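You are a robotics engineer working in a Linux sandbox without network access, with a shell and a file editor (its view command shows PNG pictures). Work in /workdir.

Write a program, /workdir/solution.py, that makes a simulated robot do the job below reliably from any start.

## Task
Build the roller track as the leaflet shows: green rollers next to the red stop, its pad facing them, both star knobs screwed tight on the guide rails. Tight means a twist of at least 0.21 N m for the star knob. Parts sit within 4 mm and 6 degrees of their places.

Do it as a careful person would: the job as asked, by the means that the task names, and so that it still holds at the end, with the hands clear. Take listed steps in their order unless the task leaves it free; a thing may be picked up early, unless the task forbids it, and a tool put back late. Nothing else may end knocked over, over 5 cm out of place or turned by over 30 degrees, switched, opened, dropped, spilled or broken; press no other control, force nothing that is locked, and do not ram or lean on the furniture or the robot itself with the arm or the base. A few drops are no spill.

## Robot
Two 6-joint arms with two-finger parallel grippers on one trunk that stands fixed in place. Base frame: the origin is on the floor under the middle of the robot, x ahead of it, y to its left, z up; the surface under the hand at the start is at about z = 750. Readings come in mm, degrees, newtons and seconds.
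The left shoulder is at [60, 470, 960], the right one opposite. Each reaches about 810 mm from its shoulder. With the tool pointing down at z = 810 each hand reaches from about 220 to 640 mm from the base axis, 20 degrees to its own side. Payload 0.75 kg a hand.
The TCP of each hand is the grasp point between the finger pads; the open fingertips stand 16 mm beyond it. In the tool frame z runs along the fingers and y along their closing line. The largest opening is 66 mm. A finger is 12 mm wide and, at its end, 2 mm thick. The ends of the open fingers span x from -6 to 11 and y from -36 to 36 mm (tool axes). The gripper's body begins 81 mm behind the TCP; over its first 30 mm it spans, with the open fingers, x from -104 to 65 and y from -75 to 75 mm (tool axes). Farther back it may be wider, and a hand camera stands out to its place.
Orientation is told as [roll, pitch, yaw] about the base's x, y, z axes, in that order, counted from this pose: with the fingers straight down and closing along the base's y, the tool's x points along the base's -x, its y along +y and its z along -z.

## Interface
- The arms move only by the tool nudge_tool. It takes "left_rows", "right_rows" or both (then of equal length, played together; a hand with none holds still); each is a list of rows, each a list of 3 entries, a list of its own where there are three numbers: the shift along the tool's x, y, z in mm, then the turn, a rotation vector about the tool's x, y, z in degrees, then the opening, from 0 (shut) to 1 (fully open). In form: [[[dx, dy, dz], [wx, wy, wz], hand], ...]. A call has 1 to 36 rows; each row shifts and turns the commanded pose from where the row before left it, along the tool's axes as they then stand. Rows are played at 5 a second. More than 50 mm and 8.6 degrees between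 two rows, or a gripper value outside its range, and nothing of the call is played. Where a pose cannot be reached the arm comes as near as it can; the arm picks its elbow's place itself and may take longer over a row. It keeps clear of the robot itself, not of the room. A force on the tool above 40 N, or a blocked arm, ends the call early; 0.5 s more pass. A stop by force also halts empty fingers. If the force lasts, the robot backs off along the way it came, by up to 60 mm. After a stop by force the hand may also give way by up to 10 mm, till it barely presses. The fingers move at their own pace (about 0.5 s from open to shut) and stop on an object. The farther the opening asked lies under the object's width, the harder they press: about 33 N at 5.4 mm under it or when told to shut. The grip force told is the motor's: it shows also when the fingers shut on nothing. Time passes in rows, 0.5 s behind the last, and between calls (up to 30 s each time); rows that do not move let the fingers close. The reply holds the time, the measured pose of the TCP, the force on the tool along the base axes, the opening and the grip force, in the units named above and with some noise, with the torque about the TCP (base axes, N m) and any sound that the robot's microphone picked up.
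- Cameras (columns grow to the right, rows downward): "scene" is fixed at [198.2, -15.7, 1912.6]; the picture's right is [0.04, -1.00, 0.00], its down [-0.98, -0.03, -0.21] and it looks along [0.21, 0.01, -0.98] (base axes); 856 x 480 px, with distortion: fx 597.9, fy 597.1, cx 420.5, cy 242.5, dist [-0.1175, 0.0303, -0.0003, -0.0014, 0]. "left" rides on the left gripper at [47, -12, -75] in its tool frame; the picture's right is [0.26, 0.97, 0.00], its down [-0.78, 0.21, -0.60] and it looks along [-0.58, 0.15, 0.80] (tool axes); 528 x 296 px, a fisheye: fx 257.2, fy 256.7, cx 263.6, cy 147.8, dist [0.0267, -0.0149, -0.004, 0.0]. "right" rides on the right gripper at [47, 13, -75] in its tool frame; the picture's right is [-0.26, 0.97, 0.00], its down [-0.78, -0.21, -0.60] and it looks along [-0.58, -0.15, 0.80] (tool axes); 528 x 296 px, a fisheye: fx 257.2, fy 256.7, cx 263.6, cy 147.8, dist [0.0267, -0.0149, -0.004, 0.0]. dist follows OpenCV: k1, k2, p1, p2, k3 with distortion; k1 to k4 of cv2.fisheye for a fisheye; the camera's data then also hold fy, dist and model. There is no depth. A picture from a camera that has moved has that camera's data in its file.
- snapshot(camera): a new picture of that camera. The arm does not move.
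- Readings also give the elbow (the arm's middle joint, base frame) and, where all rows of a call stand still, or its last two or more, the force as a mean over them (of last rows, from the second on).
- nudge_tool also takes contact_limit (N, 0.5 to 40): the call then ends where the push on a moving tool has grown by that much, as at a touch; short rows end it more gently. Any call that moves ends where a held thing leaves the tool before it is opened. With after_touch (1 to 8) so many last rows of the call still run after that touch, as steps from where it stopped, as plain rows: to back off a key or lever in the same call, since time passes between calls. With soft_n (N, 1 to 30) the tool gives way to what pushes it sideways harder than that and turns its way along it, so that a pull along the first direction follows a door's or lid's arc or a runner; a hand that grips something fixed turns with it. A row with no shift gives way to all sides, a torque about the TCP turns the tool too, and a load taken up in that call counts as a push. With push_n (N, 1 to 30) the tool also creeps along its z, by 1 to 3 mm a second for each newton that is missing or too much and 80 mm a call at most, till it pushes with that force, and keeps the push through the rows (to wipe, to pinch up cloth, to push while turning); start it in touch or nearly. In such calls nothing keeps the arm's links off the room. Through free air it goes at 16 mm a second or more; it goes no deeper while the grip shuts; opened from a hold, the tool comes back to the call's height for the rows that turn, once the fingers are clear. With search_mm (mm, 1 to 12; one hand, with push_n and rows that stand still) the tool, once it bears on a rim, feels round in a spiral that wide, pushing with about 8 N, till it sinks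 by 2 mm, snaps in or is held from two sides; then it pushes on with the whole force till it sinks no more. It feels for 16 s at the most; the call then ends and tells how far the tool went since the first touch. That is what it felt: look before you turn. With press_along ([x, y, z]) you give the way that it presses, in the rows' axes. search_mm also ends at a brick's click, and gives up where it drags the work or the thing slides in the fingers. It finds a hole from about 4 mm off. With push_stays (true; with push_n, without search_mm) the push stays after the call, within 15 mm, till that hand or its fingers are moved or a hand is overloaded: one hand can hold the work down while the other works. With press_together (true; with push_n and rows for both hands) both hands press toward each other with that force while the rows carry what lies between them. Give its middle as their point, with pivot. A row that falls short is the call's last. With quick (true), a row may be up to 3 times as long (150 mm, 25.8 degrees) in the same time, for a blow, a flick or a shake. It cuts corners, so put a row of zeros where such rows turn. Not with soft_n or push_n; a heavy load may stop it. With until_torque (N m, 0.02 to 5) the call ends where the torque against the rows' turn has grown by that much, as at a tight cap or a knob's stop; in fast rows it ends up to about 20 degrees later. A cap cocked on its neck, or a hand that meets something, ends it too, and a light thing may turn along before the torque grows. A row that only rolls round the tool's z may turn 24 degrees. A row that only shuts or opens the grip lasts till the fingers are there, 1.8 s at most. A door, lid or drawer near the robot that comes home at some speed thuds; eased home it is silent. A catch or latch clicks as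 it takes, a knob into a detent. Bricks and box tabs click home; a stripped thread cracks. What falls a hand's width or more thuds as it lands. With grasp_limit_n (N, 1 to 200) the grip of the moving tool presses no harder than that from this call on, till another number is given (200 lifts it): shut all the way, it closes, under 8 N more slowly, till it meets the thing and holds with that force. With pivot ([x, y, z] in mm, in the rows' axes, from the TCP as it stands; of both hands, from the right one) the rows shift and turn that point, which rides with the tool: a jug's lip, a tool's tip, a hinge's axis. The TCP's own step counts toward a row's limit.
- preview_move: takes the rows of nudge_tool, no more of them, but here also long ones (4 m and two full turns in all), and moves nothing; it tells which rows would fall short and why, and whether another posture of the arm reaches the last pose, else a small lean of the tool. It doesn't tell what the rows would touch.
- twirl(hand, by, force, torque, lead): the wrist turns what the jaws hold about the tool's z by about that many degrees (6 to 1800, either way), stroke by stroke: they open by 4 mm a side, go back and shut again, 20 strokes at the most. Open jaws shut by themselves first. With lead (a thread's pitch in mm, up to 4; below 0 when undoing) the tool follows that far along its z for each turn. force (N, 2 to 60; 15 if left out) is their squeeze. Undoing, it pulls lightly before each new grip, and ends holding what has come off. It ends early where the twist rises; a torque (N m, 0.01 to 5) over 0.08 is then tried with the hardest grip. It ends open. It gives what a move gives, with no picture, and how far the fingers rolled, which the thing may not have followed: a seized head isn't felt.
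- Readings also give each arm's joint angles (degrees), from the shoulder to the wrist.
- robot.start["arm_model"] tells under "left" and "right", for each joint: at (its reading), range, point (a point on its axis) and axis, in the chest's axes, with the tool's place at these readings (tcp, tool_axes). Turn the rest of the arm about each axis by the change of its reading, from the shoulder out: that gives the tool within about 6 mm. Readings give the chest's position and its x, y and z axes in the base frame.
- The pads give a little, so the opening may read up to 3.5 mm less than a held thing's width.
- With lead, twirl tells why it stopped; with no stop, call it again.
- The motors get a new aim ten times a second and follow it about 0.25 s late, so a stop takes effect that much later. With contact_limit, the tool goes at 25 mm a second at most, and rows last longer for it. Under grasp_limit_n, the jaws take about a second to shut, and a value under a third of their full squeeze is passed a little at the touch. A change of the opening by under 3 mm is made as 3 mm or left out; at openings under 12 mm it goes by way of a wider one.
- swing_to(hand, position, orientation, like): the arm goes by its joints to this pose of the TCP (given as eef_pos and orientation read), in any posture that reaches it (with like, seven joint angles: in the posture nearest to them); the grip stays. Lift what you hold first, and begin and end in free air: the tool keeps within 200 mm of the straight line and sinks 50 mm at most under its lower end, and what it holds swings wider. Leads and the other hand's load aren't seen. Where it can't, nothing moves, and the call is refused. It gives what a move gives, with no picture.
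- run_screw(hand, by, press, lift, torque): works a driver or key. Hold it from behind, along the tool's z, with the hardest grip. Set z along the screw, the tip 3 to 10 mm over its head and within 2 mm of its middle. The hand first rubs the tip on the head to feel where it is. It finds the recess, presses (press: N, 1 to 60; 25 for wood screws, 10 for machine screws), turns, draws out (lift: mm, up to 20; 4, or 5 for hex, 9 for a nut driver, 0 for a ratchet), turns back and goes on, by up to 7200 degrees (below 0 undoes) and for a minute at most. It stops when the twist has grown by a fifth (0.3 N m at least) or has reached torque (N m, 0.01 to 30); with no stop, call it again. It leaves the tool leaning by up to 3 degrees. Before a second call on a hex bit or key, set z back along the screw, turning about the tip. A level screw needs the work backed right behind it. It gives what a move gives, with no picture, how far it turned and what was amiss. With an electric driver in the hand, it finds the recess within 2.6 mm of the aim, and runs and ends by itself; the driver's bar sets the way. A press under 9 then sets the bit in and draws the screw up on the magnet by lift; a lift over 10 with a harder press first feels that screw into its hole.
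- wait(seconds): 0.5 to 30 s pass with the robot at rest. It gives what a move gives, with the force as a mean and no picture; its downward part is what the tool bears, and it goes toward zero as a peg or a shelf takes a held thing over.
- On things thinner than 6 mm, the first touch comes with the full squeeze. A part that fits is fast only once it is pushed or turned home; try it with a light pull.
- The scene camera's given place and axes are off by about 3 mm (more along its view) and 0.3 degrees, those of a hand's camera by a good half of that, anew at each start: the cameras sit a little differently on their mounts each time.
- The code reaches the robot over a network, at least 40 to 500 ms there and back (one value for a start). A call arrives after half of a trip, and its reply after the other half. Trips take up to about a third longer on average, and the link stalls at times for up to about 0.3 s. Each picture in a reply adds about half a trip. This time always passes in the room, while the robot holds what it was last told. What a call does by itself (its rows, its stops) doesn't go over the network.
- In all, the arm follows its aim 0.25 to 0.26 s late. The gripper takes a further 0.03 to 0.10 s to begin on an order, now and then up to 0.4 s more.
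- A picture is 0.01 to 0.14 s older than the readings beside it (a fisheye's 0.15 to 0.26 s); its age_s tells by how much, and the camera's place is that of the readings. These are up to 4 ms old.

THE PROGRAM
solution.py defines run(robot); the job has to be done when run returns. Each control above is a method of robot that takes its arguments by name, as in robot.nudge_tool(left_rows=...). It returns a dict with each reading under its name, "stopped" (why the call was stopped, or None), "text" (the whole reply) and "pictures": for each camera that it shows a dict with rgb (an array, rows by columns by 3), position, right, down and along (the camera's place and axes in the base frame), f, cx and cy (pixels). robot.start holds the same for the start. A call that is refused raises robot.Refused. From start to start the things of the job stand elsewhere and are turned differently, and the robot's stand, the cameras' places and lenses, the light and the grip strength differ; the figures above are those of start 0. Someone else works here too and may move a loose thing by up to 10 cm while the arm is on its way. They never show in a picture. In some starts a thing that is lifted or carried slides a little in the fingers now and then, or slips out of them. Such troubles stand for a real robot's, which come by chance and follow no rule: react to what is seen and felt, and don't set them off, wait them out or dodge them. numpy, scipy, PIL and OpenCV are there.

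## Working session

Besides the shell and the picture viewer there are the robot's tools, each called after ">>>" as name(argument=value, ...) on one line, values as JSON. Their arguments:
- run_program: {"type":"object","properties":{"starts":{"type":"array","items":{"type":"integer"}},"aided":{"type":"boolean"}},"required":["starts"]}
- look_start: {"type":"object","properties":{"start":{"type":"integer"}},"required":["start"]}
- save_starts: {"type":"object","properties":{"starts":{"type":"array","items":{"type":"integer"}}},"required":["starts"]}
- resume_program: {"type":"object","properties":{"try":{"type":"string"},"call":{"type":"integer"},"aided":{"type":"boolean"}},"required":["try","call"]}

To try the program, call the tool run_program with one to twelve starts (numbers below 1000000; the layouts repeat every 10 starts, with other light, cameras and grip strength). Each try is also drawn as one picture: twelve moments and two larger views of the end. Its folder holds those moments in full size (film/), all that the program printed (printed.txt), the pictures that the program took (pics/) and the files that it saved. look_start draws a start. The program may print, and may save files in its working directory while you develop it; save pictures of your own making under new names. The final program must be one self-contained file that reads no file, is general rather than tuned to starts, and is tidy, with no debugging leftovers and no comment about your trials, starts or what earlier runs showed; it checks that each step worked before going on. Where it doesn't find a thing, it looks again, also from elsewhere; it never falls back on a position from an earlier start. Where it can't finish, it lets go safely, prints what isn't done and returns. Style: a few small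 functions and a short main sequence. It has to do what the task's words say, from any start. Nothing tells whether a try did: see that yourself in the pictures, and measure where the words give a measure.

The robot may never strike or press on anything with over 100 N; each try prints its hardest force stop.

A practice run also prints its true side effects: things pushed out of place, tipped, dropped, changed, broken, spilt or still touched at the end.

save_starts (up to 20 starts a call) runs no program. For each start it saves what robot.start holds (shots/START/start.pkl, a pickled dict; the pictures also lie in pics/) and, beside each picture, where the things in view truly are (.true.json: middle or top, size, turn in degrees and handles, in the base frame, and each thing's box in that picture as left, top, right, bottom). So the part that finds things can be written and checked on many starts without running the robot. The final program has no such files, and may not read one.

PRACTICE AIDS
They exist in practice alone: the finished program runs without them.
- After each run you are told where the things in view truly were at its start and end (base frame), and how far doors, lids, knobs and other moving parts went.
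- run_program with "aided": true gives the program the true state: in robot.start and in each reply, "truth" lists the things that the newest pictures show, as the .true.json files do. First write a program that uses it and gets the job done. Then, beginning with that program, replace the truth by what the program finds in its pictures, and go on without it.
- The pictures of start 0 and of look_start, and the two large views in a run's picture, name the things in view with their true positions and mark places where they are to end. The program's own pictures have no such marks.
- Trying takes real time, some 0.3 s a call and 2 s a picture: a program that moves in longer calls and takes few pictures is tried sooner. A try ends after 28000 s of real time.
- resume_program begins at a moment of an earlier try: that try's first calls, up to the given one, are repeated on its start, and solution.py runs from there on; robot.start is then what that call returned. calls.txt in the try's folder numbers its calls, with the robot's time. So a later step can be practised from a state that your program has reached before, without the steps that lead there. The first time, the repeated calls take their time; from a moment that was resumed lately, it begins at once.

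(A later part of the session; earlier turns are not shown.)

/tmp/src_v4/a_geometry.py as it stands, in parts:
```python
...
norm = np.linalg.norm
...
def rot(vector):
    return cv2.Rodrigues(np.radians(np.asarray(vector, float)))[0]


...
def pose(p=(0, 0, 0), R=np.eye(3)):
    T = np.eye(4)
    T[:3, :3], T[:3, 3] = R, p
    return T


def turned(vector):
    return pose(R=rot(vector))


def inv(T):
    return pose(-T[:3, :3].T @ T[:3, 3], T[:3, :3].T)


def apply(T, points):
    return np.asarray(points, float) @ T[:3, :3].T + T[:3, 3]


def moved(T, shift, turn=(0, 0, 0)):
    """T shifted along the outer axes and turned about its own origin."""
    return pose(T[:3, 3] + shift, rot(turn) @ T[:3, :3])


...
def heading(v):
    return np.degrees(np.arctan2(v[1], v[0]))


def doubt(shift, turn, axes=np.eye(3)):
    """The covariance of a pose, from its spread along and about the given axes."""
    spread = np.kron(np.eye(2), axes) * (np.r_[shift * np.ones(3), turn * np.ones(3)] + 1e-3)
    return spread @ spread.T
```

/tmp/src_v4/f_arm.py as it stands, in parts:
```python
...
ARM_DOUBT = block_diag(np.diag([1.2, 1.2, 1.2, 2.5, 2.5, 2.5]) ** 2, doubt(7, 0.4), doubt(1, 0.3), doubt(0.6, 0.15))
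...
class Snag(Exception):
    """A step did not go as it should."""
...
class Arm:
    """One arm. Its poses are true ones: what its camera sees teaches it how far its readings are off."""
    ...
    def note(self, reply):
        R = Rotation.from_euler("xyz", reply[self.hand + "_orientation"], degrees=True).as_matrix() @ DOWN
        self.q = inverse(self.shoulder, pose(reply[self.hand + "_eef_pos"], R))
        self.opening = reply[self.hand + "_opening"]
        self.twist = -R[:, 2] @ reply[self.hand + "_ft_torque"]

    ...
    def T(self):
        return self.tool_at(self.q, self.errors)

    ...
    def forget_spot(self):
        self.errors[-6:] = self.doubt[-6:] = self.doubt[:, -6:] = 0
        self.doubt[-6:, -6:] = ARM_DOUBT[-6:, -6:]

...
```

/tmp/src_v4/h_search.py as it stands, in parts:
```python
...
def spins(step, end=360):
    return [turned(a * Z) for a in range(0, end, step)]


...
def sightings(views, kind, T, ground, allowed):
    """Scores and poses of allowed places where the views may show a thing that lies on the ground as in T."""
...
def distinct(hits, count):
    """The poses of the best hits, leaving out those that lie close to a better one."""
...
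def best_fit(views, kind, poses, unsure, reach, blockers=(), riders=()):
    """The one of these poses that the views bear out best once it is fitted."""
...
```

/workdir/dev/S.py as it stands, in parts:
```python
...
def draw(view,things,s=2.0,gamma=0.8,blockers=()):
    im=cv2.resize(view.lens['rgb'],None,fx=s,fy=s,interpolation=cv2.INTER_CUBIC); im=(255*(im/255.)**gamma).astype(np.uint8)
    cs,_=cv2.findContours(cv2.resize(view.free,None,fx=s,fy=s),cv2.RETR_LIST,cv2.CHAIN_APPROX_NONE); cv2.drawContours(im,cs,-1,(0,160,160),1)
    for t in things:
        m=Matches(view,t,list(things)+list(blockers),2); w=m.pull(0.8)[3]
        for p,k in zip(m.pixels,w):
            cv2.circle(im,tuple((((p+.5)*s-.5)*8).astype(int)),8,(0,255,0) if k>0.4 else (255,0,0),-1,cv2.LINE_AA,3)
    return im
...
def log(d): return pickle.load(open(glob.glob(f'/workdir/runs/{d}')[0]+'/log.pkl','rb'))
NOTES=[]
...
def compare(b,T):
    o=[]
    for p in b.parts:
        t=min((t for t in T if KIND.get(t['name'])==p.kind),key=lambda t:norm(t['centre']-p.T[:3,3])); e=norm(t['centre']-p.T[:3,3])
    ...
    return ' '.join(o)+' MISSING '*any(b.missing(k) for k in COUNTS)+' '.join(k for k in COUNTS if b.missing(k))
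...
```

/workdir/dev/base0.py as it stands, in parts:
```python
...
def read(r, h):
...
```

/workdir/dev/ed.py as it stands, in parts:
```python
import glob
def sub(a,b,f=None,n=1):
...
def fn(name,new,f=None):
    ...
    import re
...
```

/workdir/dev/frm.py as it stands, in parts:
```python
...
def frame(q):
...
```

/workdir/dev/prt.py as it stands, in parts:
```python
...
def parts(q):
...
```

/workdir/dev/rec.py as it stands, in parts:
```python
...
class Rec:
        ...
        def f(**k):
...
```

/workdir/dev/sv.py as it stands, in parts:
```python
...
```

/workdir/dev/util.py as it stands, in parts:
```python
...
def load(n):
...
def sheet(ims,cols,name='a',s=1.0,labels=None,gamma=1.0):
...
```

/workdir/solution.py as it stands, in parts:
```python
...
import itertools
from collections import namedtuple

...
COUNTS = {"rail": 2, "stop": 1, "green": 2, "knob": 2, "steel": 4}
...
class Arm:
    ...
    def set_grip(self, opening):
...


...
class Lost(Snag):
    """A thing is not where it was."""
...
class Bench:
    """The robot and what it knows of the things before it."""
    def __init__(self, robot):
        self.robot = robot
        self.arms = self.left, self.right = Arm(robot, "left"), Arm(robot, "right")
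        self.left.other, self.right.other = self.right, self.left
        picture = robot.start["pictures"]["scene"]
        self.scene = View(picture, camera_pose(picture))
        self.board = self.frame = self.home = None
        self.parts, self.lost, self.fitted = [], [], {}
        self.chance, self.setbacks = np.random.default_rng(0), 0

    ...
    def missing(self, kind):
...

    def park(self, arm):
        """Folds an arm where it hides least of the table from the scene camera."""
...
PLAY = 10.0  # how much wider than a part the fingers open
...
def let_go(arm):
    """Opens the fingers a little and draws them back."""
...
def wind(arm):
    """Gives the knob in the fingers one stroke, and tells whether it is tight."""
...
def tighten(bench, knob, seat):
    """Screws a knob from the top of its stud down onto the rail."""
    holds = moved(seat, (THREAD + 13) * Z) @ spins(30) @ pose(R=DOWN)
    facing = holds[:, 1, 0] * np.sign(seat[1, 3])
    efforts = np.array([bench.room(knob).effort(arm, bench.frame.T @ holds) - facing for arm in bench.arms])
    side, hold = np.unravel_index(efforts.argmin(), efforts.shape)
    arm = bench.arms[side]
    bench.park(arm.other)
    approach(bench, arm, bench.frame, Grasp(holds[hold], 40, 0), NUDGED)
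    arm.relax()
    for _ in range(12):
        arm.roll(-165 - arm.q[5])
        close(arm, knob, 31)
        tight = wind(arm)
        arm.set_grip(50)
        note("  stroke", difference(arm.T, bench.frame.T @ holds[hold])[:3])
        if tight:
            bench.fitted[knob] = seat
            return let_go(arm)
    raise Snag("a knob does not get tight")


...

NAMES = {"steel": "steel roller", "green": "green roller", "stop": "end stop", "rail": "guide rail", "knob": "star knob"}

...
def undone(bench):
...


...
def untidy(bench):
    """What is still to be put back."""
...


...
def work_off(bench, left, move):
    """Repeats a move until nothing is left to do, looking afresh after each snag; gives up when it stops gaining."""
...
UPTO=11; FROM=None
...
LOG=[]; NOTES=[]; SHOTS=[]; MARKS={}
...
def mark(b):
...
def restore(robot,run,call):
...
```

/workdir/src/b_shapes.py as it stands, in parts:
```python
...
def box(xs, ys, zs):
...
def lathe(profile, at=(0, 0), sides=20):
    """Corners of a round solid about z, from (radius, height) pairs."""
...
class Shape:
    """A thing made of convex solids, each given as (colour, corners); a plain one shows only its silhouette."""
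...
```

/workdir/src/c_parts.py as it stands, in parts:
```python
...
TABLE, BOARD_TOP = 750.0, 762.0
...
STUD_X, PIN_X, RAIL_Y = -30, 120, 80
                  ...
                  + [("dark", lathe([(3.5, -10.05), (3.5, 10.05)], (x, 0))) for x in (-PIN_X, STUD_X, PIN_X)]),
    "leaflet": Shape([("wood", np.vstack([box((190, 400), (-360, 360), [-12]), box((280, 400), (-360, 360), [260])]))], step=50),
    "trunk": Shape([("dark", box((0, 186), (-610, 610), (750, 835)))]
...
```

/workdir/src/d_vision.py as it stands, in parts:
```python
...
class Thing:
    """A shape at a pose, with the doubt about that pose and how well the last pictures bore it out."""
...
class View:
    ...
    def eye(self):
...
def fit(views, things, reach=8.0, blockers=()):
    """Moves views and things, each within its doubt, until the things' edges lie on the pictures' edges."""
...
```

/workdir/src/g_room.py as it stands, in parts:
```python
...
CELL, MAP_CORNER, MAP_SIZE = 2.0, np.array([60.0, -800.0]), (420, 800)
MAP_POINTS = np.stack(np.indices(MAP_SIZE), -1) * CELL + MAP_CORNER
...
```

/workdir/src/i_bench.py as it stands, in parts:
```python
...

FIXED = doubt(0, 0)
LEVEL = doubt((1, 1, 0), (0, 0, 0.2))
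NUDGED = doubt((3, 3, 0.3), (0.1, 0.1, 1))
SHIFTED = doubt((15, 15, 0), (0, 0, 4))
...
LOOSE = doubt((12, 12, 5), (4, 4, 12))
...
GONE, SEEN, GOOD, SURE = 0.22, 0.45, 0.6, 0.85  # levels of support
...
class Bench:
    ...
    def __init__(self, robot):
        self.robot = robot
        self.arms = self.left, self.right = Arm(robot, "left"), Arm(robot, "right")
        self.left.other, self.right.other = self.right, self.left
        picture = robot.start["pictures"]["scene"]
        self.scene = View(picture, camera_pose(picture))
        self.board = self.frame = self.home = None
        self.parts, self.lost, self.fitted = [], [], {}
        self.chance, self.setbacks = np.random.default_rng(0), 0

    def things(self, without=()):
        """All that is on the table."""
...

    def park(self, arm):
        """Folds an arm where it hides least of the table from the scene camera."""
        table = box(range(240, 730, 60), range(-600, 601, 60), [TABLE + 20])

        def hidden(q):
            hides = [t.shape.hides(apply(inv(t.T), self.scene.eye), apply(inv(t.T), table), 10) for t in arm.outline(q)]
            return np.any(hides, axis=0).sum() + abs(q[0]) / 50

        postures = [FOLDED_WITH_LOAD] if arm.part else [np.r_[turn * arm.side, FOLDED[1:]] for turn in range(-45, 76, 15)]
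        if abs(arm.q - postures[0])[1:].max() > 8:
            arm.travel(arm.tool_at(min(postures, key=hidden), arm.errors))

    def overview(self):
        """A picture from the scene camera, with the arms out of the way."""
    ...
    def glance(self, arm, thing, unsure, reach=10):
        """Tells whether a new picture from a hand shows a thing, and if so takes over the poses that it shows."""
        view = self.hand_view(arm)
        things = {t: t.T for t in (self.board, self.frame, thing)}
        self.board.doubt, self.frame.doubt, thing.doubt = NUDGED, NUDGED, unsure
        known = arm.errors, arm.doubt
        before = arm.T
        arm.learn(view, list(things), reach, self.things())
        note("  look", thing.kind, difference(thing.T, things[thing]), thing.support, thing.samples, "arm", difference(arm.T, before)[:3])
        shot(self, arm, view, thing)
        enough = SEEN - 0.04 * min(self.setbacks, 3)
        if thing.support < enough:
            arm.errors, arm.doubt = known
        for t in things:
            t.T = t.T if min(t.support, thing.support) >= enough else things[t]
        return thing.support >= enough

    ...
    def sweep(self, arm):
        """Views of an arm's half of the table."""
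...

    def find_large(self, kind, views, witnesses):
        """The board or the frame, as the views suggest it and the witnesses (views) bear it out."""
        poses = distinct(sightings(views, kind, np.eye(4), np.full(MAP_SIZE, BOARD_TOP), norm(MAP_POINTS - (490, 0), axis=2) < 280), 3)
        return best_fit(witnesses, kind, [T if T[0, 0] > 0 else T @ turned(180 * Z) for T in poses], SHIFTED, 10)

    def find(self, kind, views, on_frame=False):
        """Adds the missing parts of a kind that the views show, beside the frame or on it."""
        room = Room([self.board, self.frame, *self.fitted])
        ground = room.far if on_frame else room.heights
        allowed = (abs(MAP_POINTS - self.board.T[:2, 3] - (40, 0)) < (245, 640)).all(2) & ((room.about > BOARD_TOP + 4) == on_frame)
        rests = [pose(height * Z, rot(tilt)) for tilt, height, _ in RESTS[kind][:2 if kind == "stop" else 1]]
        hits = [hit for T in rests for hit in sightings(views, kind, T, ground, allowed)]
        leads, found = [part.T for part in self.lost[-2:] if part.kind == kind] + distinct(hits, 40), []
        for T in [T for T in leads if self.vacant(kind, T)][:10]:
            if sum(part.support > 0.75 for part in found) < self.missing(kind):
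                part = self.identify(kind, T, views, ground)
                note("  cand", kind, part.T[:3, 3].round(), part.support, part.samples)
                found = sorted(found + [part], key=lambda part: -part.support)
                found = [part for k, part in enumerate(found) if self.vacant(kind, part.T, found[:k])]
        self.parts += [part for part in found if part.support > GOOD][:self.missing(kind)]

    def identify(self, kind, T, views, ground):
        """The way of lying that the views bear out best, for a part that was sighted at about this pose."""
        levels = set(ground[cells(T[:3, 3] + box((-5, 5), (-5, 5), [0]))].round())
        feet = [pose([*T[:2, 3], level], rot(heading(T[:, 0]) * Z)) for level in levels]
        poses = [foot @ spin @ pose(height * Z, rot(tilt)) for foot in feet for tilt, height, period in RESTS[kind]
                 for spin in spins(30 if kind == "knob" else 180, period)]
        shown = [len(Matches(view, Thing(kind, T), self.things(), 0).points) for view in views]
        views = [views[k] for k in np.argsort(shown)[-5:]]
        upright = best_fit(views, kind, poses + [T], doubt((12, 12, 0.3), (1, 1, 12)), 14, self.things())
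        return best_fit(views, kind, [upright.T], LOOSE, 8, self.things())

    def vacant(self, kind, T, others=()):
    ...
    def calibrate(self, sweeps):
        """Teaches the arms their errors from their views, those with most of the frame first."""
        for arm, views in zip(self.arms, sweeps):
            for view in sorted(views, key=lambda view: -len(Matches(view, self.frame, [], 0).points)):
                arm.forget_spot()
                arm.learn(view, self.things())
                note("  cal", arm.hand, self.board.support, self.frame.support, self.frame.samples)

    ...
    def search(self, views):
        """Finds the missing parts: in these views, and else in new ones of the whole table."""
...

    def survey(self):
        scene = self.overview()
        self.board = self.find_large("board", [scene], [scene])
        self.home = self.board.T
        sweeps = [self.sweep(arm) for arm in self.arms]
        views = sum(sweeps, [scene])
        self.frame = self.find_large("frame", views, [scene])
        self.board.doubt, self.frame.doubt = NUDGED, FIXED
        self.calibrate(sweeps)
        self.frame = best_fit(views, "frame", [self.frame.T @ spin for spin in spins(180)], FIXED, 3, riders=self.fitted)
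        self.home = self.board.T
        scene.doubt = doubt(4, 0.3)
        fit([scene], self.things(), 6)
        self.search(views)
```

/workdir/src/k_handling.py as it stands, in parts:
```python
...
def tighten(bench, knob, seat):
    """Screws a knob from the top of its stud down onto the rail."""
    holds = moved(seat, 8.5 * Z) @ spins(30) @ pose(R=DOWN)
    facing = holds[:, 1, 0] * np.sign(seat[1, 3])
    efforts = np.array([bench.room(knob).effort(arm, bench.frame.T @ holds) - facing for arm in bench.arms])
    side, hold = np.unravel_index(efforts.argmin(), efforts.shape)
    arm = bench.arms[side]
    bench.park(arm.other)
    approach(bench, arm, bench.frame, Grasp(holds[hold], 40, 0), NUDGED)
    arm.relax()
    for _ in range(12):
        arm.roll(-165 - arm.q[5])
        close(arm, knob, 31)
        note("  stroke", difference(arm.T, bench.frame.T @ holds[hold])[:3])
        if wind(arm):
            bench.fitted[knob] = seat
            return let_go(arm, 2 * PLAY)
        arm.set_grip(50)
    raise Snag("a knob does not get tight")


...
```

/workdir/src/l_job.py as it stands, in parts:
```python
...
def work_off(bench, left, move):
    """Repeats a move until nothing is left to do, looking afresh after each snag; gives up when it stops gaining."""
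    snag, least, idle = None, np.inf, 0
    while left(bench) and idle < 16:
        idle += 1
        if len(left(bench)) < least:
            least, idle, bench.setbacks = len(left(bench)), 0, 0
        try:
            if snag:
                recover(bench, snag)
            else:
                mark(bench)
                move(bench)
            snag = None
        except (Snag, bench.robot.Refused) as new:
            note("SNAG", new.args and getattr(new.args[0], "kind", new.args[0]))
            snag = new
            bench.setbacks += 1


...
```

```bash
cd /workdir/dev; python3 - <<'E'
from ed import *
sub("idle < 16","idle < 24")
sub('''        self.board = self.frame = self.home = None
''','''        self.board, self.frame, self.home = Thing("board", pose(MID_TABLE)), None, pose(MID_TABLE)
''')
sub('''FIXED = doubt(0, 0)
''','''MID_TABLE = np.array([490, 0, BOARD_TOP])
FIXED = doubt(0, 0)
''')
fn('find_large','''
    def find_large(self, kind, views, witnesses):
        """The board or the frame, as the views suggest it and the witnesses (views) bear it out."""
        allowed = norm(MAP_POINTS - MID_TABLE[:2], axis=2) < 280
        poses = distinct(sightings(views, kind, np.eye(4), np.full(MAP_SIZE, BOARD_TOP), allowed), 3)
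        if not poses:
            raise Snag(f"the {kind} is not to be found")
        return best_fit(witnesses, kind, [T if T[0, 0] > 0 else T @ turned(180 * Z) for T in poses], SHIFTED, 10)
''')
fn('survey','''
    def survey(self):
        """Finds board, frame and parts, and teaches the arms their errors on the way."""
        scene = self.overview()
        with contextlib.suppress(Snag):
            self.board = self.find_large("board", [scene], [scene])
        self.home = self.board.T
        sweeps = [self.sweep(arm) for arm in self.arms]
        views = sum(sweeps, [scene])
        if self.board.support < SEEN:
            self.board = self.find_large("board", views, views)
        self.frame = self.find_large("frame", views, views if self.setbacks % 2 else [scene])
        self.board.doubt, self.frame.doubt = NUDGED, FIXED
        self.calibrate(sweeps)
        self.frame = best_fit(views, "frame", [self.frame.T @ spin for spin in spins(180)], FIXED, 3, riders=self.fitted)
        self.board = best_fit(views, "board", [self.board.T], FIXED, 3, [self.frame])
        note("survey", self.board.support, self.frame.support)
        if min(self.board.support, self.frame.support) < SEEN:
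            raise Snag("board and frame are not to be made out")
        self.home = self.board.T
        scene.doubt = doubt(4, 0.3)
        fit([scene], self.things(), 6)
        self.search(views)
''')
sub('''        for arm, views in zip(self.arms, sweeps):
            for view in sorted''','''        for arm, views in zip(self.arms, sweeps):
            arm.errors, arm.doubt = 0 * arm.errors, ARM_DOUBT.copy()
            for view in sorted''')
E
cat mock.py t4.py; sed -n 75,135p ../src/l_job.py
```

```text
from S import *
class Mock:
    Refused=RuntimeError
    def __init__(s,n): s.start=start(n); s.r=dict(s.start,stopped=None); s.T={h:rd(s.start,h) for h in('left','right')}; s.rows=0
    def snapshot(s,camera): return s.start
    def nudge_tool(s,**k):
        for h in s.T:
            for row in k.get(h+'_rows',[]):
                assert norm(row[0])<50 and norm(row[1])<8.6,row; s.T[h]=s.T[h]@pose(row[0],rot(row[1])); s.r[h+'_opening']=row[2]*66; s.rows+=1
            s.r[h+'_eef_pos']=s.T[h][:3,3]; s.r[h+'_orientation']=Rotation.from_matrix(s.T[h][:3,:3]@DOWN).as_euler('xyz',degrees=True)
        json.dumps(k); return dict(s.r)
if __name__=='__main__':
    import os; os.chdir('/tmp'); exec(open('/workdir/solution.py').read()); m=Mock(int(sys.argv[1])); t0=time.time(); run(m); print('\n'.join(NOTES),m.rows,time.time()-t0)
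from cache import *
for s in map(int,sys.argv[1:]):
    b,V=stage(s); t1=time.time(); NOTES.clear(); T=truth(s); f=[t for t in T if 'frame' in t['name']][0]
    for k in COUNTS: b.find(k,V)
    W=pose(f['centre']-41*Z,rot(f['yaw']*Z))@inv(b.frame.T)
    for p in b.things(): p.T=W@p.T
    print(s,'%.0fs'%(time.time()-t1),compare(b,T))
    print('     false',[sorted([float(n.split()[-2]) for n in NOTES if 'cand '+k in n])[::-1][COUNTS[k]-b.missing(k):][:1] for k in COUNTS])

def tidy_up(bench):
    for part in bench.held():
        return set_aside(bench, part)
    slide_board(bench, moved(bench.home, -12 * X))


def recover(bench, snag):
    """Looks how things stand now, and frees the hands."""
    suspects = [thing for thing in snag.args if isinstance(thing, Thing)]
    spot = (suspects or [max(bench.arms, key=lambda arm: norm(arm.q[1:] - FOLDED[1:]))])[0].T[:3, 3]
    for arm in bench.arms:
        arm.play(arm.still(3))
        slipped = arm.part and abs(arm.opening - arm.grasp.width) > 5
        suspects += [arm.part] if slipped else []
        if slipped or arm.grip < WIDE_OPEN and arm.part in (None, arm.other.part):
            let_go(arm)
    for part in set(suspects) & set(bench.parts) - set(bench.held()):
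        bench.forget(part)
    bench.review(spot)
    for arm in bench.arms:
        if arm.part:
            arm.grasp = arm.grasp._replace(tool=inv(arm.load.T))
            set_aside(bench, arm.part)


def work_off(bench, left, move):
    """Repeats a move until nothing is left to do, looking afresh after each snag; gives up when it stops gaining."""
    snag, least, idle = None, np.inf, 0
    while left(bench) and idle < 24:
        idle += 1
        if len(left(bench)) < least:
            least, idle, bench.setbacks = len(left(bench)), 0, 0
        try:
            if snag:
                recover(bench, snag)
            else:
                mark(bench)
                move(bench)
            snag = None
        except (Snag, bench.robot.Refused) as new:
            note("SNAG", new.args and getattr(new.args[0], "kind", new.args[0]))
            snag = new
            bench.setbacks += 1


def run(robot):
    bench = Bench(robot)
    bench.survey()
    work_off(bench, undone, advance)
    work_off(bench, untidy, tidy_up)
    for arm in bench.arms:
        bench.park(arm)
    for kind, _ in undone(bench):
        print("Not done:", NAMES[kind])
```

```bash
cd /workdir/dev; python3 - <<'E'
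from ed import *
sub("while left(bench) and idle < 24:","while (snag or left(bench)) and idle < 24:")
sub('''        scene = self.overview()
        with contextlib''','''        scene, self.frame, self.parts = self.overview(), None, []
        with contextlib''')
fn('run','''
def surveyed(bench):
    for attempt in range(4):
        bench.setbacks = attempt
        with contextlib.suppress(Snag, bench.robot.Refused):
            bench.survey()
            return True
    return False


def run(robot):
    bench = Bench(robot)
    if not surveyed(bench):
        print("Not done: the whole job, since the board or the frame was not found")
        return
    work_off(bench, undone, advance)
    work_off(bench, untidy, tidy_up)
    for arm in bench.arms:
        with contextlib.suppress(Snag, robot.Refused):
            bench.park(arm)
    for kind, _ in undone(bench):
        print("Not done:", NAMES[kind])
    for thing in untidy(bench):
        print("Not put back:", NAMES[thing.kind])
''')
sub('''"rail": "guide rail", "knob": "star knob"}''','''"rail": "guide rail", "knob": "star knob",
         "board": "board"}''')
sub('''        if wind(arm):
            bench.fitted[knob] = seat
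            return let_go(arm, 2 * PLAY)
        arm.set_grip(50)
    raise Snag("a knob does not get tight")
''','''        if not wind(arm):
            bench.strokes[knob] += 1
            arm.set_grip(50)
        elif bench.strokes[knob] > 3:
            bench.fitted[knob] = seat
            return let_go(arm, 2 * PLAY)
    raise Lost(knob) if bench.strokes[knob] > 3 else Snag("a knob jams high on its stud")
''')
sub('''down onto the rail."""''','''down onto the rail; one that resists too early is turned back and tried again."""''')
sub("self.parts, self.lost, self.fitted = [], [], {}","self.parts, self.lost, self.fitted, self.strokes = [], [], {}, Counter()")
sub("from collections import namedtuple","from collections import Counter, namedtuple")
E
cat > e6.py <<'E'


def run(robot):
    b=restore(robot,*FROM) if FROM else Bench(robot)
    if not FROM: surveyed(b); NOTES[:]=[n for n in NOTES if 'survey' in n]; note([k for k in COUNTS if b.missing(k)])
    work_off(b,lambda b:undone(b)[:max(0,len(undone(b))-(11-UPTO))],advance)
    note('UNDONE',[k for k,_ in undone(b)])
    if UPTO>=11: work_off(b,untidy,tidy_up)
    for arm in b.arms: b.park(arm)
    note('END',[r for n,k,r in LOG if 'clock' in r][-1]['clock']); mark(b)
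E
cat > final <<'E'
#!/bin/bash
cd /workdir; cat src/[a-y]_*.py | grep -vE '^\s*(note|shot|mark)\(|^\s*before = arm.T$' | python3 -c "import sys; sys.stdout.write(sys.stdin.read().rstrip()+'\n')" > solution.py; python3 -c "import ast;ast.parse(open('/workdir/solution.py').read())"; wc solution.py
E
chmod +x final; ./final; cat cache.py; python3 -m pyflakes ../solution.py 2>&1 | head
```

```text
 1652 10193 79399 solution.py
from sv import *
class Done(Exception): pass
def stage(s):
    f=f'/tmp/st{s}.pkl'
    import os
    if os.path.exists(f): return pickle.load(open(f,'rb'))
    b=bench(f'008_start{s}')
    def find(k,V,o): raise Done(V)
    b.find=find
    try: b.survey()
    except Done as e: V=e.args[0]
    del b.find
    for a in b.arms: a.robot=None; del a.travel
    b.robot=None; pickle.dump((b,V),open(f,'wb')); return b,V
if __name__=='__main__':
    for s in sys.argv[1:]: stage(int(s))
python3.13: No module named pyflakes
```

```bash
cd /workdir/dev; cat > t7.py <<'E'
# replay the survey of a logged run through the present code (same pictures, readings as logged)
from S import *
import S
class Replay:
    Refused=RuntimeError
    def __init__(s,L): s.L=L; s.start=L[0][2]; s.i=0
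    def snapshot(s,camera):
        while True:
            s.i+=1; n,k,r=s.L[s.i]
            if n=='snapshot' and k['camera']==camera: return r
            if 'clock' in r:
                for a in s.b.arms: a.note(r)
Arm.travel=lambda s,T:s.forget_spot()
_hv=Bench.hand_view
for s in sys.argv[1:]:
    L=log(s); R=Replay(L); b=R.b=Bench(R); NOTES.clear(); t0=time.time(); b.survey(); T=L[0][2]['truth']+[t for n,k,r in L[:R.i] for t in r.get('truth',[])]; f=[t for t in T if 'frame' in t['name']][0]
    W=pose(f['centre']-41*Z,rot(f['yaw']*Z))@inv(b.frame.T)
    for p in b.things(): p.T=W@p.T
    print(s,'%.0fs'%(time.time()-t0),R.i,[n for n in NOTES if 'survey' in n],compare(b,T))
E
export OMP_NUM_THREADS=1 OPENBLAS_NUM_THREADS=1; (python3 t7.py 017_start3{0,1,2,3,4} > /tmp/o1 2>&1 & python3 t7.py 017_start{55,36,37,38,39} > /tmp/o2 2>&1; wait); cat /tmp/o1 /tmp/o2
```

```text
017_start30 18s 30 ['survey 0.92 0.81'] rai 1/0.93/h180 rai 1/0.84/h180 sto 5/0.84/t0:0 gre 2/0.91 gre 2/0.88 kno 1/0.98/t0:0 kno 2/0.88/t93:90 ste 2/0.91 ste 2/0.86 ste 2/0.81 ste 1/0.81
017_start31 21s 30 ['survey 0.88 0.80'] rai 1/0.94/h-180 rai 1/0.92/h-180 sto 5/0.78/t0:0 gre 1/0.91 gre 2/0.87 kno 1/0.98/t0:0 kno 2/0.97/t0:0 ste 2/0.84 ste 1/0.83 ste 2/0.71 ste 4/0.66
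017_start32 19s 30 ['survey 0.90 0.78'] rai 1/0.94/h180 rai 1/0.94/h180 sto 4/0.87/t94:94 gre 1/0.90 gre 1/0.87 kno 2/0.99/t0:0 kno 3/0.97/t180:180 ste 2/0.83 ste 2/0.83 ste 3/0.81 ste 1/0.81
Traceback (most recent call last):
  File "/workdir/dev/t7.py", line 16, in <module>
    L=log(s); R=Replay(L); b=R.b=Bench(R); NOTES.clear(); t0=time.time(); b.survey(); T=L[0][2]['truth']+[t for n,k,r in L[:R.i] for t in r.get('truth',[])]; f=[t for t in T if 'frame' in t['name']][0]
                                                                          ~~~~~~~~^^
  File "/workdir/src/i_bench.py", line 292, in survey
    self.search(views)
    ~~~~~~~~~~~^^^^^^^
  File "/workdir/src/i_bench.py", line 265, in search
    self.settle_in(more, [arm for arm, _ in sweeps])
    ~~~~~~~~~~~~~~^^^^^^^^^^^^^^^^^^^^^^^^^^^^^^^^^^
  File "/workdir/src/i_bench.py", line 224, in settle_in
    views.append(self.overview())
                 ~~~~~~~~~~~~~^^
  File "/workdir/src/i_bench.py", line 88, in overview
    self.scene = View(self.robot.snapshot(camera="scene")["pictures"]["scene"], self.scene.T, unsure=doubt(1, 0.05))
                      ~~~~~~~~~~~~~~~~~~~^^^^^^^^^^^^^^^^
  File "/workdir/dev/t7.py", line 9, in snapshot
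    s.i+=1; n,k,r=s.L[s.i]
                  ~~~^^^^^
IndexError: list index out of range
017_start55 17s 30 ['survey 0.94 0.82'] rai 0/0.93/h180 rai 0/0.85/h-0 sto 4/0.86/t0:0 gre 2/0.92 gre 1/0.88 kno 1/1.00/t0:0 kno 1/0.99/t0:0 ste 2/0.90 ste 1/0.88 ste 2/0.85 ste 2/0.84
017_start36 18s 30 ['survey 0.90 0.81'] rai 0/0.95/h-180 rai 0/0.92/h-180 sto 4/0.90/t1:0 gre 3/0.88 gre 2/0.84 kno 1/0.99/t0:0 kno 1/0.92/t0:0 ste 1/0.82 ste 2/0.82 ste 3/0.80 ste 3/0.79
017_start37 24s 30 ['survey 0.88 0.78'] rai 1/0.86/h-180 rai 0/0.83/h-180 sto 4/0.74/t0:0 gre 1/0.91 gre 1/0.89 kno 1/0.98/t0:0 kno 1/0.94/t0:0 ste 1/0.86 ste 1/0.84 ste 2/0.81 ste 1/0.80
017_start38 18s 30 ['survey 0.86 0.82'] rai 0/0.91/h-180 rai 0/0.89/h-180 sto 5/0.86/t2:0 gre 4/0.89 gre 1/0.88 kno 1/0.97/t0:0 kno 3/0.96/t180:180 ste 1/0.84 ste 3/0.83 ste 3/0.79 ste 2/0.73
017_start39 26s 60 ['survey 0.83 0.79'] rai 0/0.92/h180 rai 1/0.86/h-180 sto 4/0.83/t1:0 gre 2/0.89 gre 2/0.83 kno 1/0.95/t0:0 kno 1/0.94/t0:0 ste 2/0.90 ste 3/0.83 ste 3/0.76 ste 2/0.76
```

```bash
cd /workdir/dev; cat > t8.py <<'E'
import sys; A=sys.argv[1:]; sys.argv=sys.argv[:1]
exec(open('t7.py').read())
def first(s):
    L=log(s); R=Replay(L); b=R.b=Bench(R); NOTES.clear(); V=[]; b.search=V.extend; b.survey(); return b,V,L
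if __name__=='__main__':
  for s in A:
    b,V,L=first(s)
    for k in COUNTS: b.find(k,V)
    print(s,[k for k in COUNTS if b.missing(k)]); print('\n'.join(n for n in NOTES if 'cand' in n and (b.missing(n.split()[1]) or 'rail' in n)))
    for p in b.parts[:2]:
        print('rail',heading(p.T[:,0]),[(round(t.evidence,1),round(t.support,2),t.samples) for t in (best_fit(V,'rail',[p.T@sp],NUDGED,4,b.things([p])) for sp in spins(180))])
    M=pickle.load(open(f'/workdir/runs/{s}/marks.pkl','rb')); print([heading(T[:,0]) for k,T in M[min(M)]['parts'] if k=='rail'])
E
python3 t8.py 017_start33 017_start39 017_start55
```

```text
017_start33 ['steel']
  cand rail [ 541. -271.  771.] 0.92 834
  cand rail [ 541. -205.  771.] 0.85 723
  cand steel [461. 296. 779.] 0.87 146
  cand steel [621. 296. 778.] 0.86 147
  cand steel [688. 471. 779.] 0.79 135
  cand steel [673. 435. 780.] 0.35 87
  cand steel [ 753. -369.  763.] 0.12 39
  cand steel [769. 179. 756.] 0.33 78
  cand steel [768. 190. 763.] 0.41 78
  cand steel [503. 477. 772.] 0.54 146
  cand steel [682.  61. 776.] 0.34 35
  cand steel [ 657. -127.  772.] 0.30 62
rail -179.93899374693854 [(np.float64(511.1), np.float64(0.93), 1024), (np.float64(488.1), np.float64(0.78), 1046)]
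rail -179.98315539198825 [(np.float64(425.6), np.float64(0.86), 901), (np.float64(391.6), np.float64(0.81), 894)]
[np.float64(-179.93695488819415), np.float64(-179.98248934212563)]
017_start39 ['steel']
  cand rail [ 442. -327.  772.] 0.86 933
  cand rail [ 442. -261.  772.] 0.92 854
  cand steel [319. 507. 767.] 0.76 97
  cand steel [520. 241. 778.] 0.90 139
  cand steel [360. 240. 780.] 0.83 144
  cand steel [552. 233. 774.] 0.15 142
  cand steel [587. 439. 767.] 0.54 127
  cand steel [249.   4. 765.] 0.11 33
  cand steel [ 692. -266.  763.] 0.17 87
  cand steel [ 704. -212.  768.] 0.21 96
  cand steel [ 720. -282.  762.] 0.15 95
  cand steel [641.  40. 761.] 0.31 85
rail -179.80576037544176 [(np.float64(603.8), np.float64(0.83), 1361), (np.float64(559.5), np.float64(0.8), 1354)]
rail -179.72432733922793 [(np.float64(594.7), np.float64(0.9), 1259), (np.float64(569.0), np.float64(0.83), 1270)]
[np.float64(-179.80853485102588), np.float64(-179.72448319686646)]
017_start55 []
  cand rail [ 448. -322.  772.] 0.85 656
  cand rail [ 447. -257.  772.] 0.93 855
rail -179.75808400632215 [(np.float64(511.1), np.float64(0.88), 1067), (np.float64(480.5), np.float64(0.83), 1058)]
rail 0.23434858519100538 [(np.float64(411.2), np.float64(0.88), 831), (np.float64(429.6), np.float64(0.94), 843)]
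[np.float64(-179.7549437200387), np.float64(-179.78135978418166)]
```

```bash
cd /workdir/dev; python3 - <<'E'
from ed import *
sub('''        return best_fit(views, kind, [upright.T], LOOSE, 8, self.things())
''','''        part = best_fit(views, kind, [upright.T], LOOSE, 8, self.things())
        if kind == "rail":
            part.T = best_fit(views, "stud hole", part.T @ spins(180), FIXED, 3, [part, *self.things()]).T
        return part
''')
sub('''    "leaflet": Shape(''','''    "stud hole": Shape([("dark", lathe([(3.5, -10.05), (3.5, 10.05)], (STUD_X, 0)))], step=0.5, spacing=1),
    "leaflet": Shape(''')
E
./py <<'E'
sys.argv=['x']; exec(open('t8.py').read())
ims=[]
for s in ('017_start33','017_start39','017_start55','017_start32'):
    b,V,L=first(s)
    for k in COUNTS: b.find(k,V)
    T=[t for n,k,r in L[:30] for t in r.get('truth',[])]; f=[t for t in T if 'frame' in t['name']][0]; W=b.frame.T@inv(pose(f['centre']-41*Z,rot(f['yaw']*Z)))
    print(s,{(*apply(W,t['centre']).round(),t['yaw'],t['tilt']) for t in T if 'steel' in t['name']})
    for p in b.parts[:2]:
        print('rail',heading(p.T[:,0]),[(round(float(t.evidence),1),round(float(t.support),2),t.samples) for t in (best_fit(V,'stud hole',[p.T@sp],FIXED,3,b.things()) for sp in spins(180))])
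E
```

```text
017_start33 {(np.float64(500.0), np.float64(478.0), np.float64(777.0), -89.0, 9), (np.float64(461.0), np.float64(295.0), np.float64(777.0), -90.0, 3), (np.float64(690.0), np.float64(470.0), np.float64(777.0), 3.0, 9), (np.float64(621.0), np.float64(295.0), np.float64(777.0), -90.0, 3)}
rail -179.938993929081 [(26.8, 0.92, 53), (-23.2, 0.0, 79)]
rail -179.98315542504744 [(36.5, 0.9, 72), (-18.9, 0.0, 64)]
017_start39 {(np.float64(320.0), np.float64(507.0), np.float64(765.0), -91.0, 45), (np.float64(360.0), np.float64(239.0), np.float64(777.0), -90.0, 3), (np.float64(590.0), np.float64(437.0), np.float64(775.0), 9.0, 13), (np.float64(520.0), np.float64(239.0), np.float64(777.0), -90.0, 3)}
rail -179.80576046304 [(44.7, 0.91, 89), (-21.4, 0.0, 72)]
rail -179.72432727281176 [(37.2, 0.77, 81), (-22.2, 0.01, 79)]
017_start55 {(np.float64(291.0), np.float64(148.0), np.float64(777.0), -1.0, 9), (np.float64(524.0), np.float64(374.0), np.float64(777.0), -90.0, 3), (np.float64(364.0), np.float64(373.0), np.float64(777.0), -90.0, 3), (np.float64(525.0), np.float64(244.0), np.float64(777.0), -90.0, 3)}
rail -179.75808424454755 [(31.3, 0.93, 61), (-16.2, 0.01, 55)]
rail -179.7656513591699 [(30.3, 0.93, 59), (-9.3, 0.0, 31)]
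017_start32 {(np.float64(364.0), np.float64(293.0), np.float64(777.0), -90.0, 3), (np.float64(524.0), np.float64(295.0), np.float64(777.0), -90.0, 3), (np.float64(523.0), np.float64(425.0), np.float64(777.0), -90.0, 3), (np.float64(366.0), np.float64(482.0), np.float64(776.0), 150.0, 12)}
rail -179.69075042366995 [(38.6, 0.93, 76), (-17.1, 0.0, 57)]
rail -179.69736980153243 [(35.7, 0.93, 70), (-16.4, 0.0, 55)]
```

```bash
cd /workdir/dev; python3 - <<'E'
from ed import *
sub("part = best_fit(views, kind, [upright.T], LOOSE, 8, self.things())","part = best_fit(views, kind, [moved(upright.T, z * Z) for z in (0, 6, -6)], LOOSE, 8, self.things())")
sub("enough = SEEN - 0.04 * min(self.setbacks, 3)","enough = self.eased(SEEN)")
sub("if part.support > GOOD][:self.missing(kind)]","if part.support > self.eased(GOOD)][:self.missing(kind)]")
sub('''    def park(self, arm):''','''    def eased(self, support):
        """A level of support, lowered a little after setbacks."""
        return support - 0.04 * min(self.setbacks, 3)

    def park(self, arm):''')
E
export OMP_NUM_THREADS=1 OPENBLAS_NUM_THREADS=1; (python3 t7.py 017_start3{0,1,2,4,3} > /tmp/o1 2>&1 & python3 t7.py 017_start{55,36,37,38,39} > /tmp/o2 2>&1; wait); cat /tmp/o1 /tmp/o2 | grep -v '^ '
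```

```text
017_start30 43s 30 ['survey 0.92 0.81'] rai 1/0.93/h180 rai 2/0.84/h180 sto 5/0.84/t0:0 gre 2/0.91 gre 2/0.88 kno 1/0.98/t0:0 kno 1/0.89/t93:90 ste 3/0.91 ste 2/0.85 ste 1/0.84 ste 1/0.80
017_start31 48s 30 ['survey 0.88 0.80'] rai 1/0.94/h-180 rai 1/0.92/h-180 sto 6/0.80/t0:0 gre 1/0.91 gre 2/0.87 kno 1/0.98/t0:0 kno 2/0.97/t0:0 ste 1/0.87 ste 2/0.85 ste 2/0.68 ste 5/0.67
017_start32 34s 30 ['survey 0.90 0.78'] rai 1/0.94/h-180 rai 0/0.94/h180 sto 4/0.87/t94:94 gre 2/0.90 gre 1/0.87 kno 2/0.99/t0:0 kno 4/0.97/t180:180 ste 2/0.83 ste 2/0.83 ste 2/0.82 ste 1/0.82
017_start34 66s 60 ['survey 0.81 0.59'] rai 6/0.77/h180 rai 5/0.70/h180 sto 7/0.88/t89:90 gre 7/0.78 gre 9/0.78 kno 4/0.97/t0:0 kno 4/0.94/t0:0 ste 9/0.80 ste 9/0.79 ste 8/0.66 ste 7/0.64
017_start33 35s 30 ['survey 0.77 0.82'] rai 1/0.93/h-180 rai 1/0.86/h180 sto 5/0.75/t1:0 gre 2/0.91 gre 2/0.88 kno 1/0.97/t0:0 kno 1/0.97/t0:0 ste 2/0.87 ste 1/0.86 ste 2/0.79 ste 4/0.62
017_start55 41s 30 ['survey 0.94 0.82'] rai 0/0.93/h180 rai 0/0.85/h180 sto 4/0.87/t0:0 gre 2/0.92 gre 2/0.88 kno 1/1.00/t0:0 kno 1/0.99/t0:0 ste 3/0.90 ste 1/0.88 ste 1/0.86 ste 2/0.84
017_start36 44s 30 ['survey 0.90 0.81'] rai 0/0.95/h-180 rai 0/0.92/h-180 sto 4/0.90/t1:0 gre 3/0.88 gre 2/0.84 kno 1/0.99/t0:0 kno 1/0.92/t0:0 ste 2/0.82 ste 2/0.82 ste 2/0.82 ste 3/0.79
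017_start37 48s 30 ['survey 0.88 0.78'] rai 1/0.86/h-180 rai 0/0.83/h-180 sto 4/0.74/t0:0 gre 1/0.91 gre 1/0.89 kno 1/0.98/t0:0 kno 1/0.93/t0:0 ste 1/0.86 ste 1/0.84 ste 2/0.81 ste 1/0.81
017_start38 35s 30 ['survey 0.86 0.82'] rai 0/0.90/h-180 rai 1/0.89/h-180 sto 5/0.86/t2:0 gre 4/0.89 gre 1/0.88 kno 2/0.96/t180:180 kno 1/0.95/t0:0 ste 1/0.85 ste 4/0.83 ste 4/0.79 ste 2/0.73
017_start39 34s 30 ['survey 0.83 0.79'] rai 1/0.92/h180 rai 1/0.86/h-180 sto 4/0.84/t1:0 gre 2/0.90 gre 1/0.83 kno 1/0.95/t0:0 kno 1/0.94/t0:0 ste 1/0.90 ste 2/0.84 ste 2/0.78 ste 6/0.73
```

```bash
cd /workdir/dev; ./py <<'E'
sys.argv=['x']; exec(open('t8.py').read())
s='017_start34'
b,V,L=first(s); print('\n'.join(NOTES)); M=pickle.load(open(f'/workdir/runs/{s}/marks.pkl','rb')); m=M[min(M)]; print(min(M),m['frame'][:3,3],heading(m['frame'][:,0]),b.frame.T[:3,3],heading(b.frame.T[:,0]),m['board'][:3,3],b.board.T[:3,3],heading(b.board.T[:,0]))
print([(t['name'],t['centre'],t['yaw']) for t in L[0][2]['truth'] if 'frame' in t['name'] or 'board' in t['name']])
sheet([draw(v,[b.board,b.frame],1.0) for v in V[1:]],3)
sheet([draw(V[0],[b.board,b.frame],1.5)],1,name='b')
E
```

```text
  cal left 0.91 0.72 579
  cal left 0.81 0.64 583
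  cal left 0.31 0.64 450
  cal left 0.43 0.76 288
  cal left 0.45 0.76 64
  cal left 0.96 0.00 0
  cal right 0.51 0.50 695
  cal right 0.70 0.50 484
  cal right 0.40 0.56 404
  cal right 0.84 0.53 391
  cal right 0.95 0.45 281
  cal right 0.78 0.19 22
survey 0.81 0.59
60 [466.88 -41.28 762.  ] -88.88748186413379 [468.56 -51.55 762.  ] -88.91852591108731 [438.75 -21.73 761.74] [439.47 -19.39 761.71] 0.47794159112624174
[('blue track frame', [474.0, -40.0, 803.0], -89.0), ('roller track board', [445.0, -20.0, 762.0], -90.0)]
```

View /workdir/v/a.png

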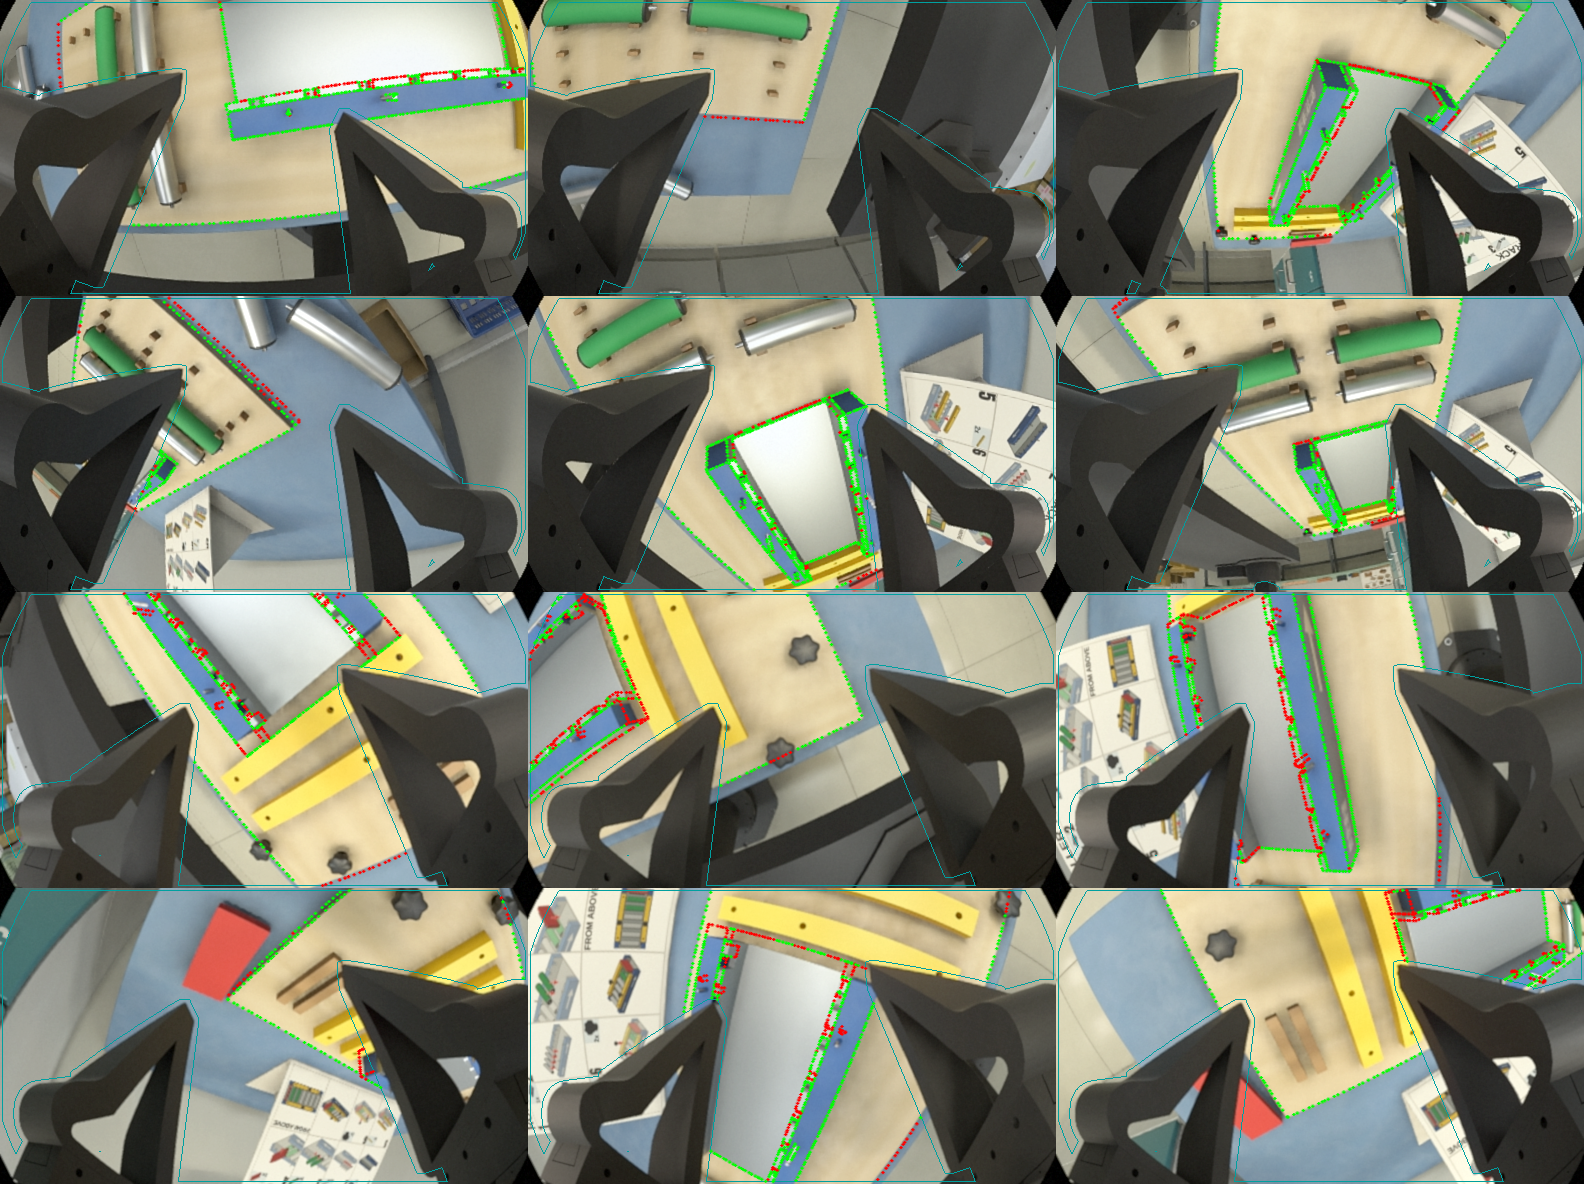

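```bash
cd /workdir/dev; python3 - <<'E'
from ed import *
sub('''        return best_fit(witnesses, kind, [T if T[0, 0] > 0 else T @ turned(180 * Z) for T in poses], SHIFTED, 10)
''','''        rough = best_fit(witnesses, kind, [T if T[0, 0] > 0 else T @ turned(180 * Z) for T in poses], SHIFTED, 10)
        poses = [rough.T @ spin @ pose(shift) for spin in spins(180 if kind == "frame" else 360)
                 for shift in box((-12, 0, 12), (-8, 0, 8), [0])]
        return best_fit(witnesses, kind, poses, SHIFTED, 4)
''')
E
ls /workdir/runs; cat > t9.py <<'E'
import sys; B=sys.argv[1:]; sys.argv=sys.argv[:1]
exec(open('t8.py').read())
for s in B:
    s=s.split('/')[-1]
    try: b,V,L=first(s)
    except Snag as e: print(s,'SNAG',NOTES[-1]); continue
    T=[t for n,k,r in L[:30] for t in r.get('truth',[])]; f=[t for t in T if 'frame' in t['name']][0]; bo=[t for t in T if 'board' in t['name']][0]
    print(s,NOTES[-1],'rel',((b.frame.T-b.board.T)[:2,3]-np.subtract(f['centre'],bo['centre'])[:2]).round(1),'abs',(b.frame.T[:2,3]-f['centre'][:2]).round(),'yaw %.1f'%((heading(b.frame.T[:,0])-f['yaw']+180)%360-180),' '.join(n.split()[3][2:] for n in NOTES if 'cal' in n and int(n.split()[-1])>150))
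E
export OMP_NUM_THREADS=1 OPENBLAS_NUM_THREADS=1; (python3 t9.py ../runs/017* > /tmp/o1 2>&1 & python3 t9.py ../runs/008* > /tmp/o2 2>&1; wait); cat /tmp/o1 /tmp/o2
```

```text
002_start2
003_start0
004_start0
005_start0
005_start7
006_start0
007_start14
007_start2
007_start9
008_start20
008_start21
008_start22
008_start23
008_start24
008_start25
008_start26
008_start27
008_start28
008_start29
009_start26
010_start26
011_start26
012_start26
013_start26
014_start25
014_start35
014_start45
015_start45
016_start45
017_start30
017_start31
017_start32
017_start33
017_start34
017_start36
017_start37
017_start38
017_start39
017_start55
017_start30 survey 0.92 0.82 rel [-0.1  0.2] abs [ 3. -2.] yaw 0.1 80 84 80 80 74 82 80 79 80
017_start31 survey 0.88 0.80 rel [-0.4  0.3] abs [-1.  5.] yaw -0.4 80 79 79 79 80 77 80 81 75
017_start32 survey 0.90 0.78 rel [-0.5  0.7] abs [ 1. -1.] yaw 0.3 77 80 75 87 76 79 72
017_start33 survey 0.77 0.82 rel [-0.3  0.9] abs [-4.  2.] yaw 0.1 80 79 84 78 83 83 84 84
017_start34 survey 0.93 0.79 rel [-0.1  0.9] abs [-6.  9.] yaw 0.1 79 72 80 80 77 81 79 71 71
017_start36 survey 0.90 0.81 rel [-0.8 -0.4] abs [10. -2.] yaw -0.0 72 86 85 82 77 79 72 77 74
017_start37 survey 0.88 0.78 rel [-0.5  0.2] abs [-1. -0.] yaw -0.0 80 75 67 83 81 76 74 71
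017_start38 survey 0.86 0.82 rel [ 0.5 -0.5] abs [1. 3.] yaw -0.5 77 81 76 80 85 83 81
017_start39 survey 0.83 0.79 rel [-0.2 -0.4] abs [-4. -5.] yaw 0.2 82 75 77 75 83 79 80
017_start55 survey 0.94 0.82 rel [-0.7 -0.2] abs [ 1. -0.] yaw 0.3 79 83 78 81 85 84 83 79
008_start20 survey 0.87 0.77 rel [-0.1 -0.6] abs [ 3. -5.] yaw 0.1 81 67 73 72 67 83 78 81 81
008_start21 survey 0.83 0.81 rel [-0.5 -0.3] abs [-2. -5.] yaw 0.4 80 81 85 82 78 78 77 74
008_start22 survey 0.88 0.79 rel [-0.6 -0.1] abs [ 8. -3.] yaw 0.3 77 79 76 80 78 82 75 76 74 79
008_start23 survey 0.87 0.84 rel [-0.1 -0.4] abs [ 0. -1.] yaw -0.1 83 84 85 79 79 83 82 81 79
008_start24 survey 0.95 0.79 rel [-0.3 -0.7] abs [9. 3.] yaw -0.5 72 81 77 87 80 83 64 82 67
008_start25 survey 0.89 0.80 rel [-0.2 -0.6] abs [ 1. -6.] yaw -0.1 83 72 85 81 72 70 82 76 79 75
008_start26 survey 0.88 0.79 rel [-0.4 -0.8] abs [4. 4.] yaw 0.3 80 76 79 76 75 80 82 70 83 77 75 79
008_start27 survey 0.86 0.81 rel [-0.3 -1.1] abs [ 1. -1.] yaw 0.8 80 85 72 71 83 79 81 84 79
008_start28 survey 0.89 0.81 rel [-0.8  0.9] abs [-3.  5.] yaw 0.6 79 79 82 80 69 79 80 81 90
008_start29 survey 0.85 0.81 rel [-0.8 -0.7] abs [5. 2.] yaw -0.0 79 84 80 75 78 81 81 79 72 78
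```

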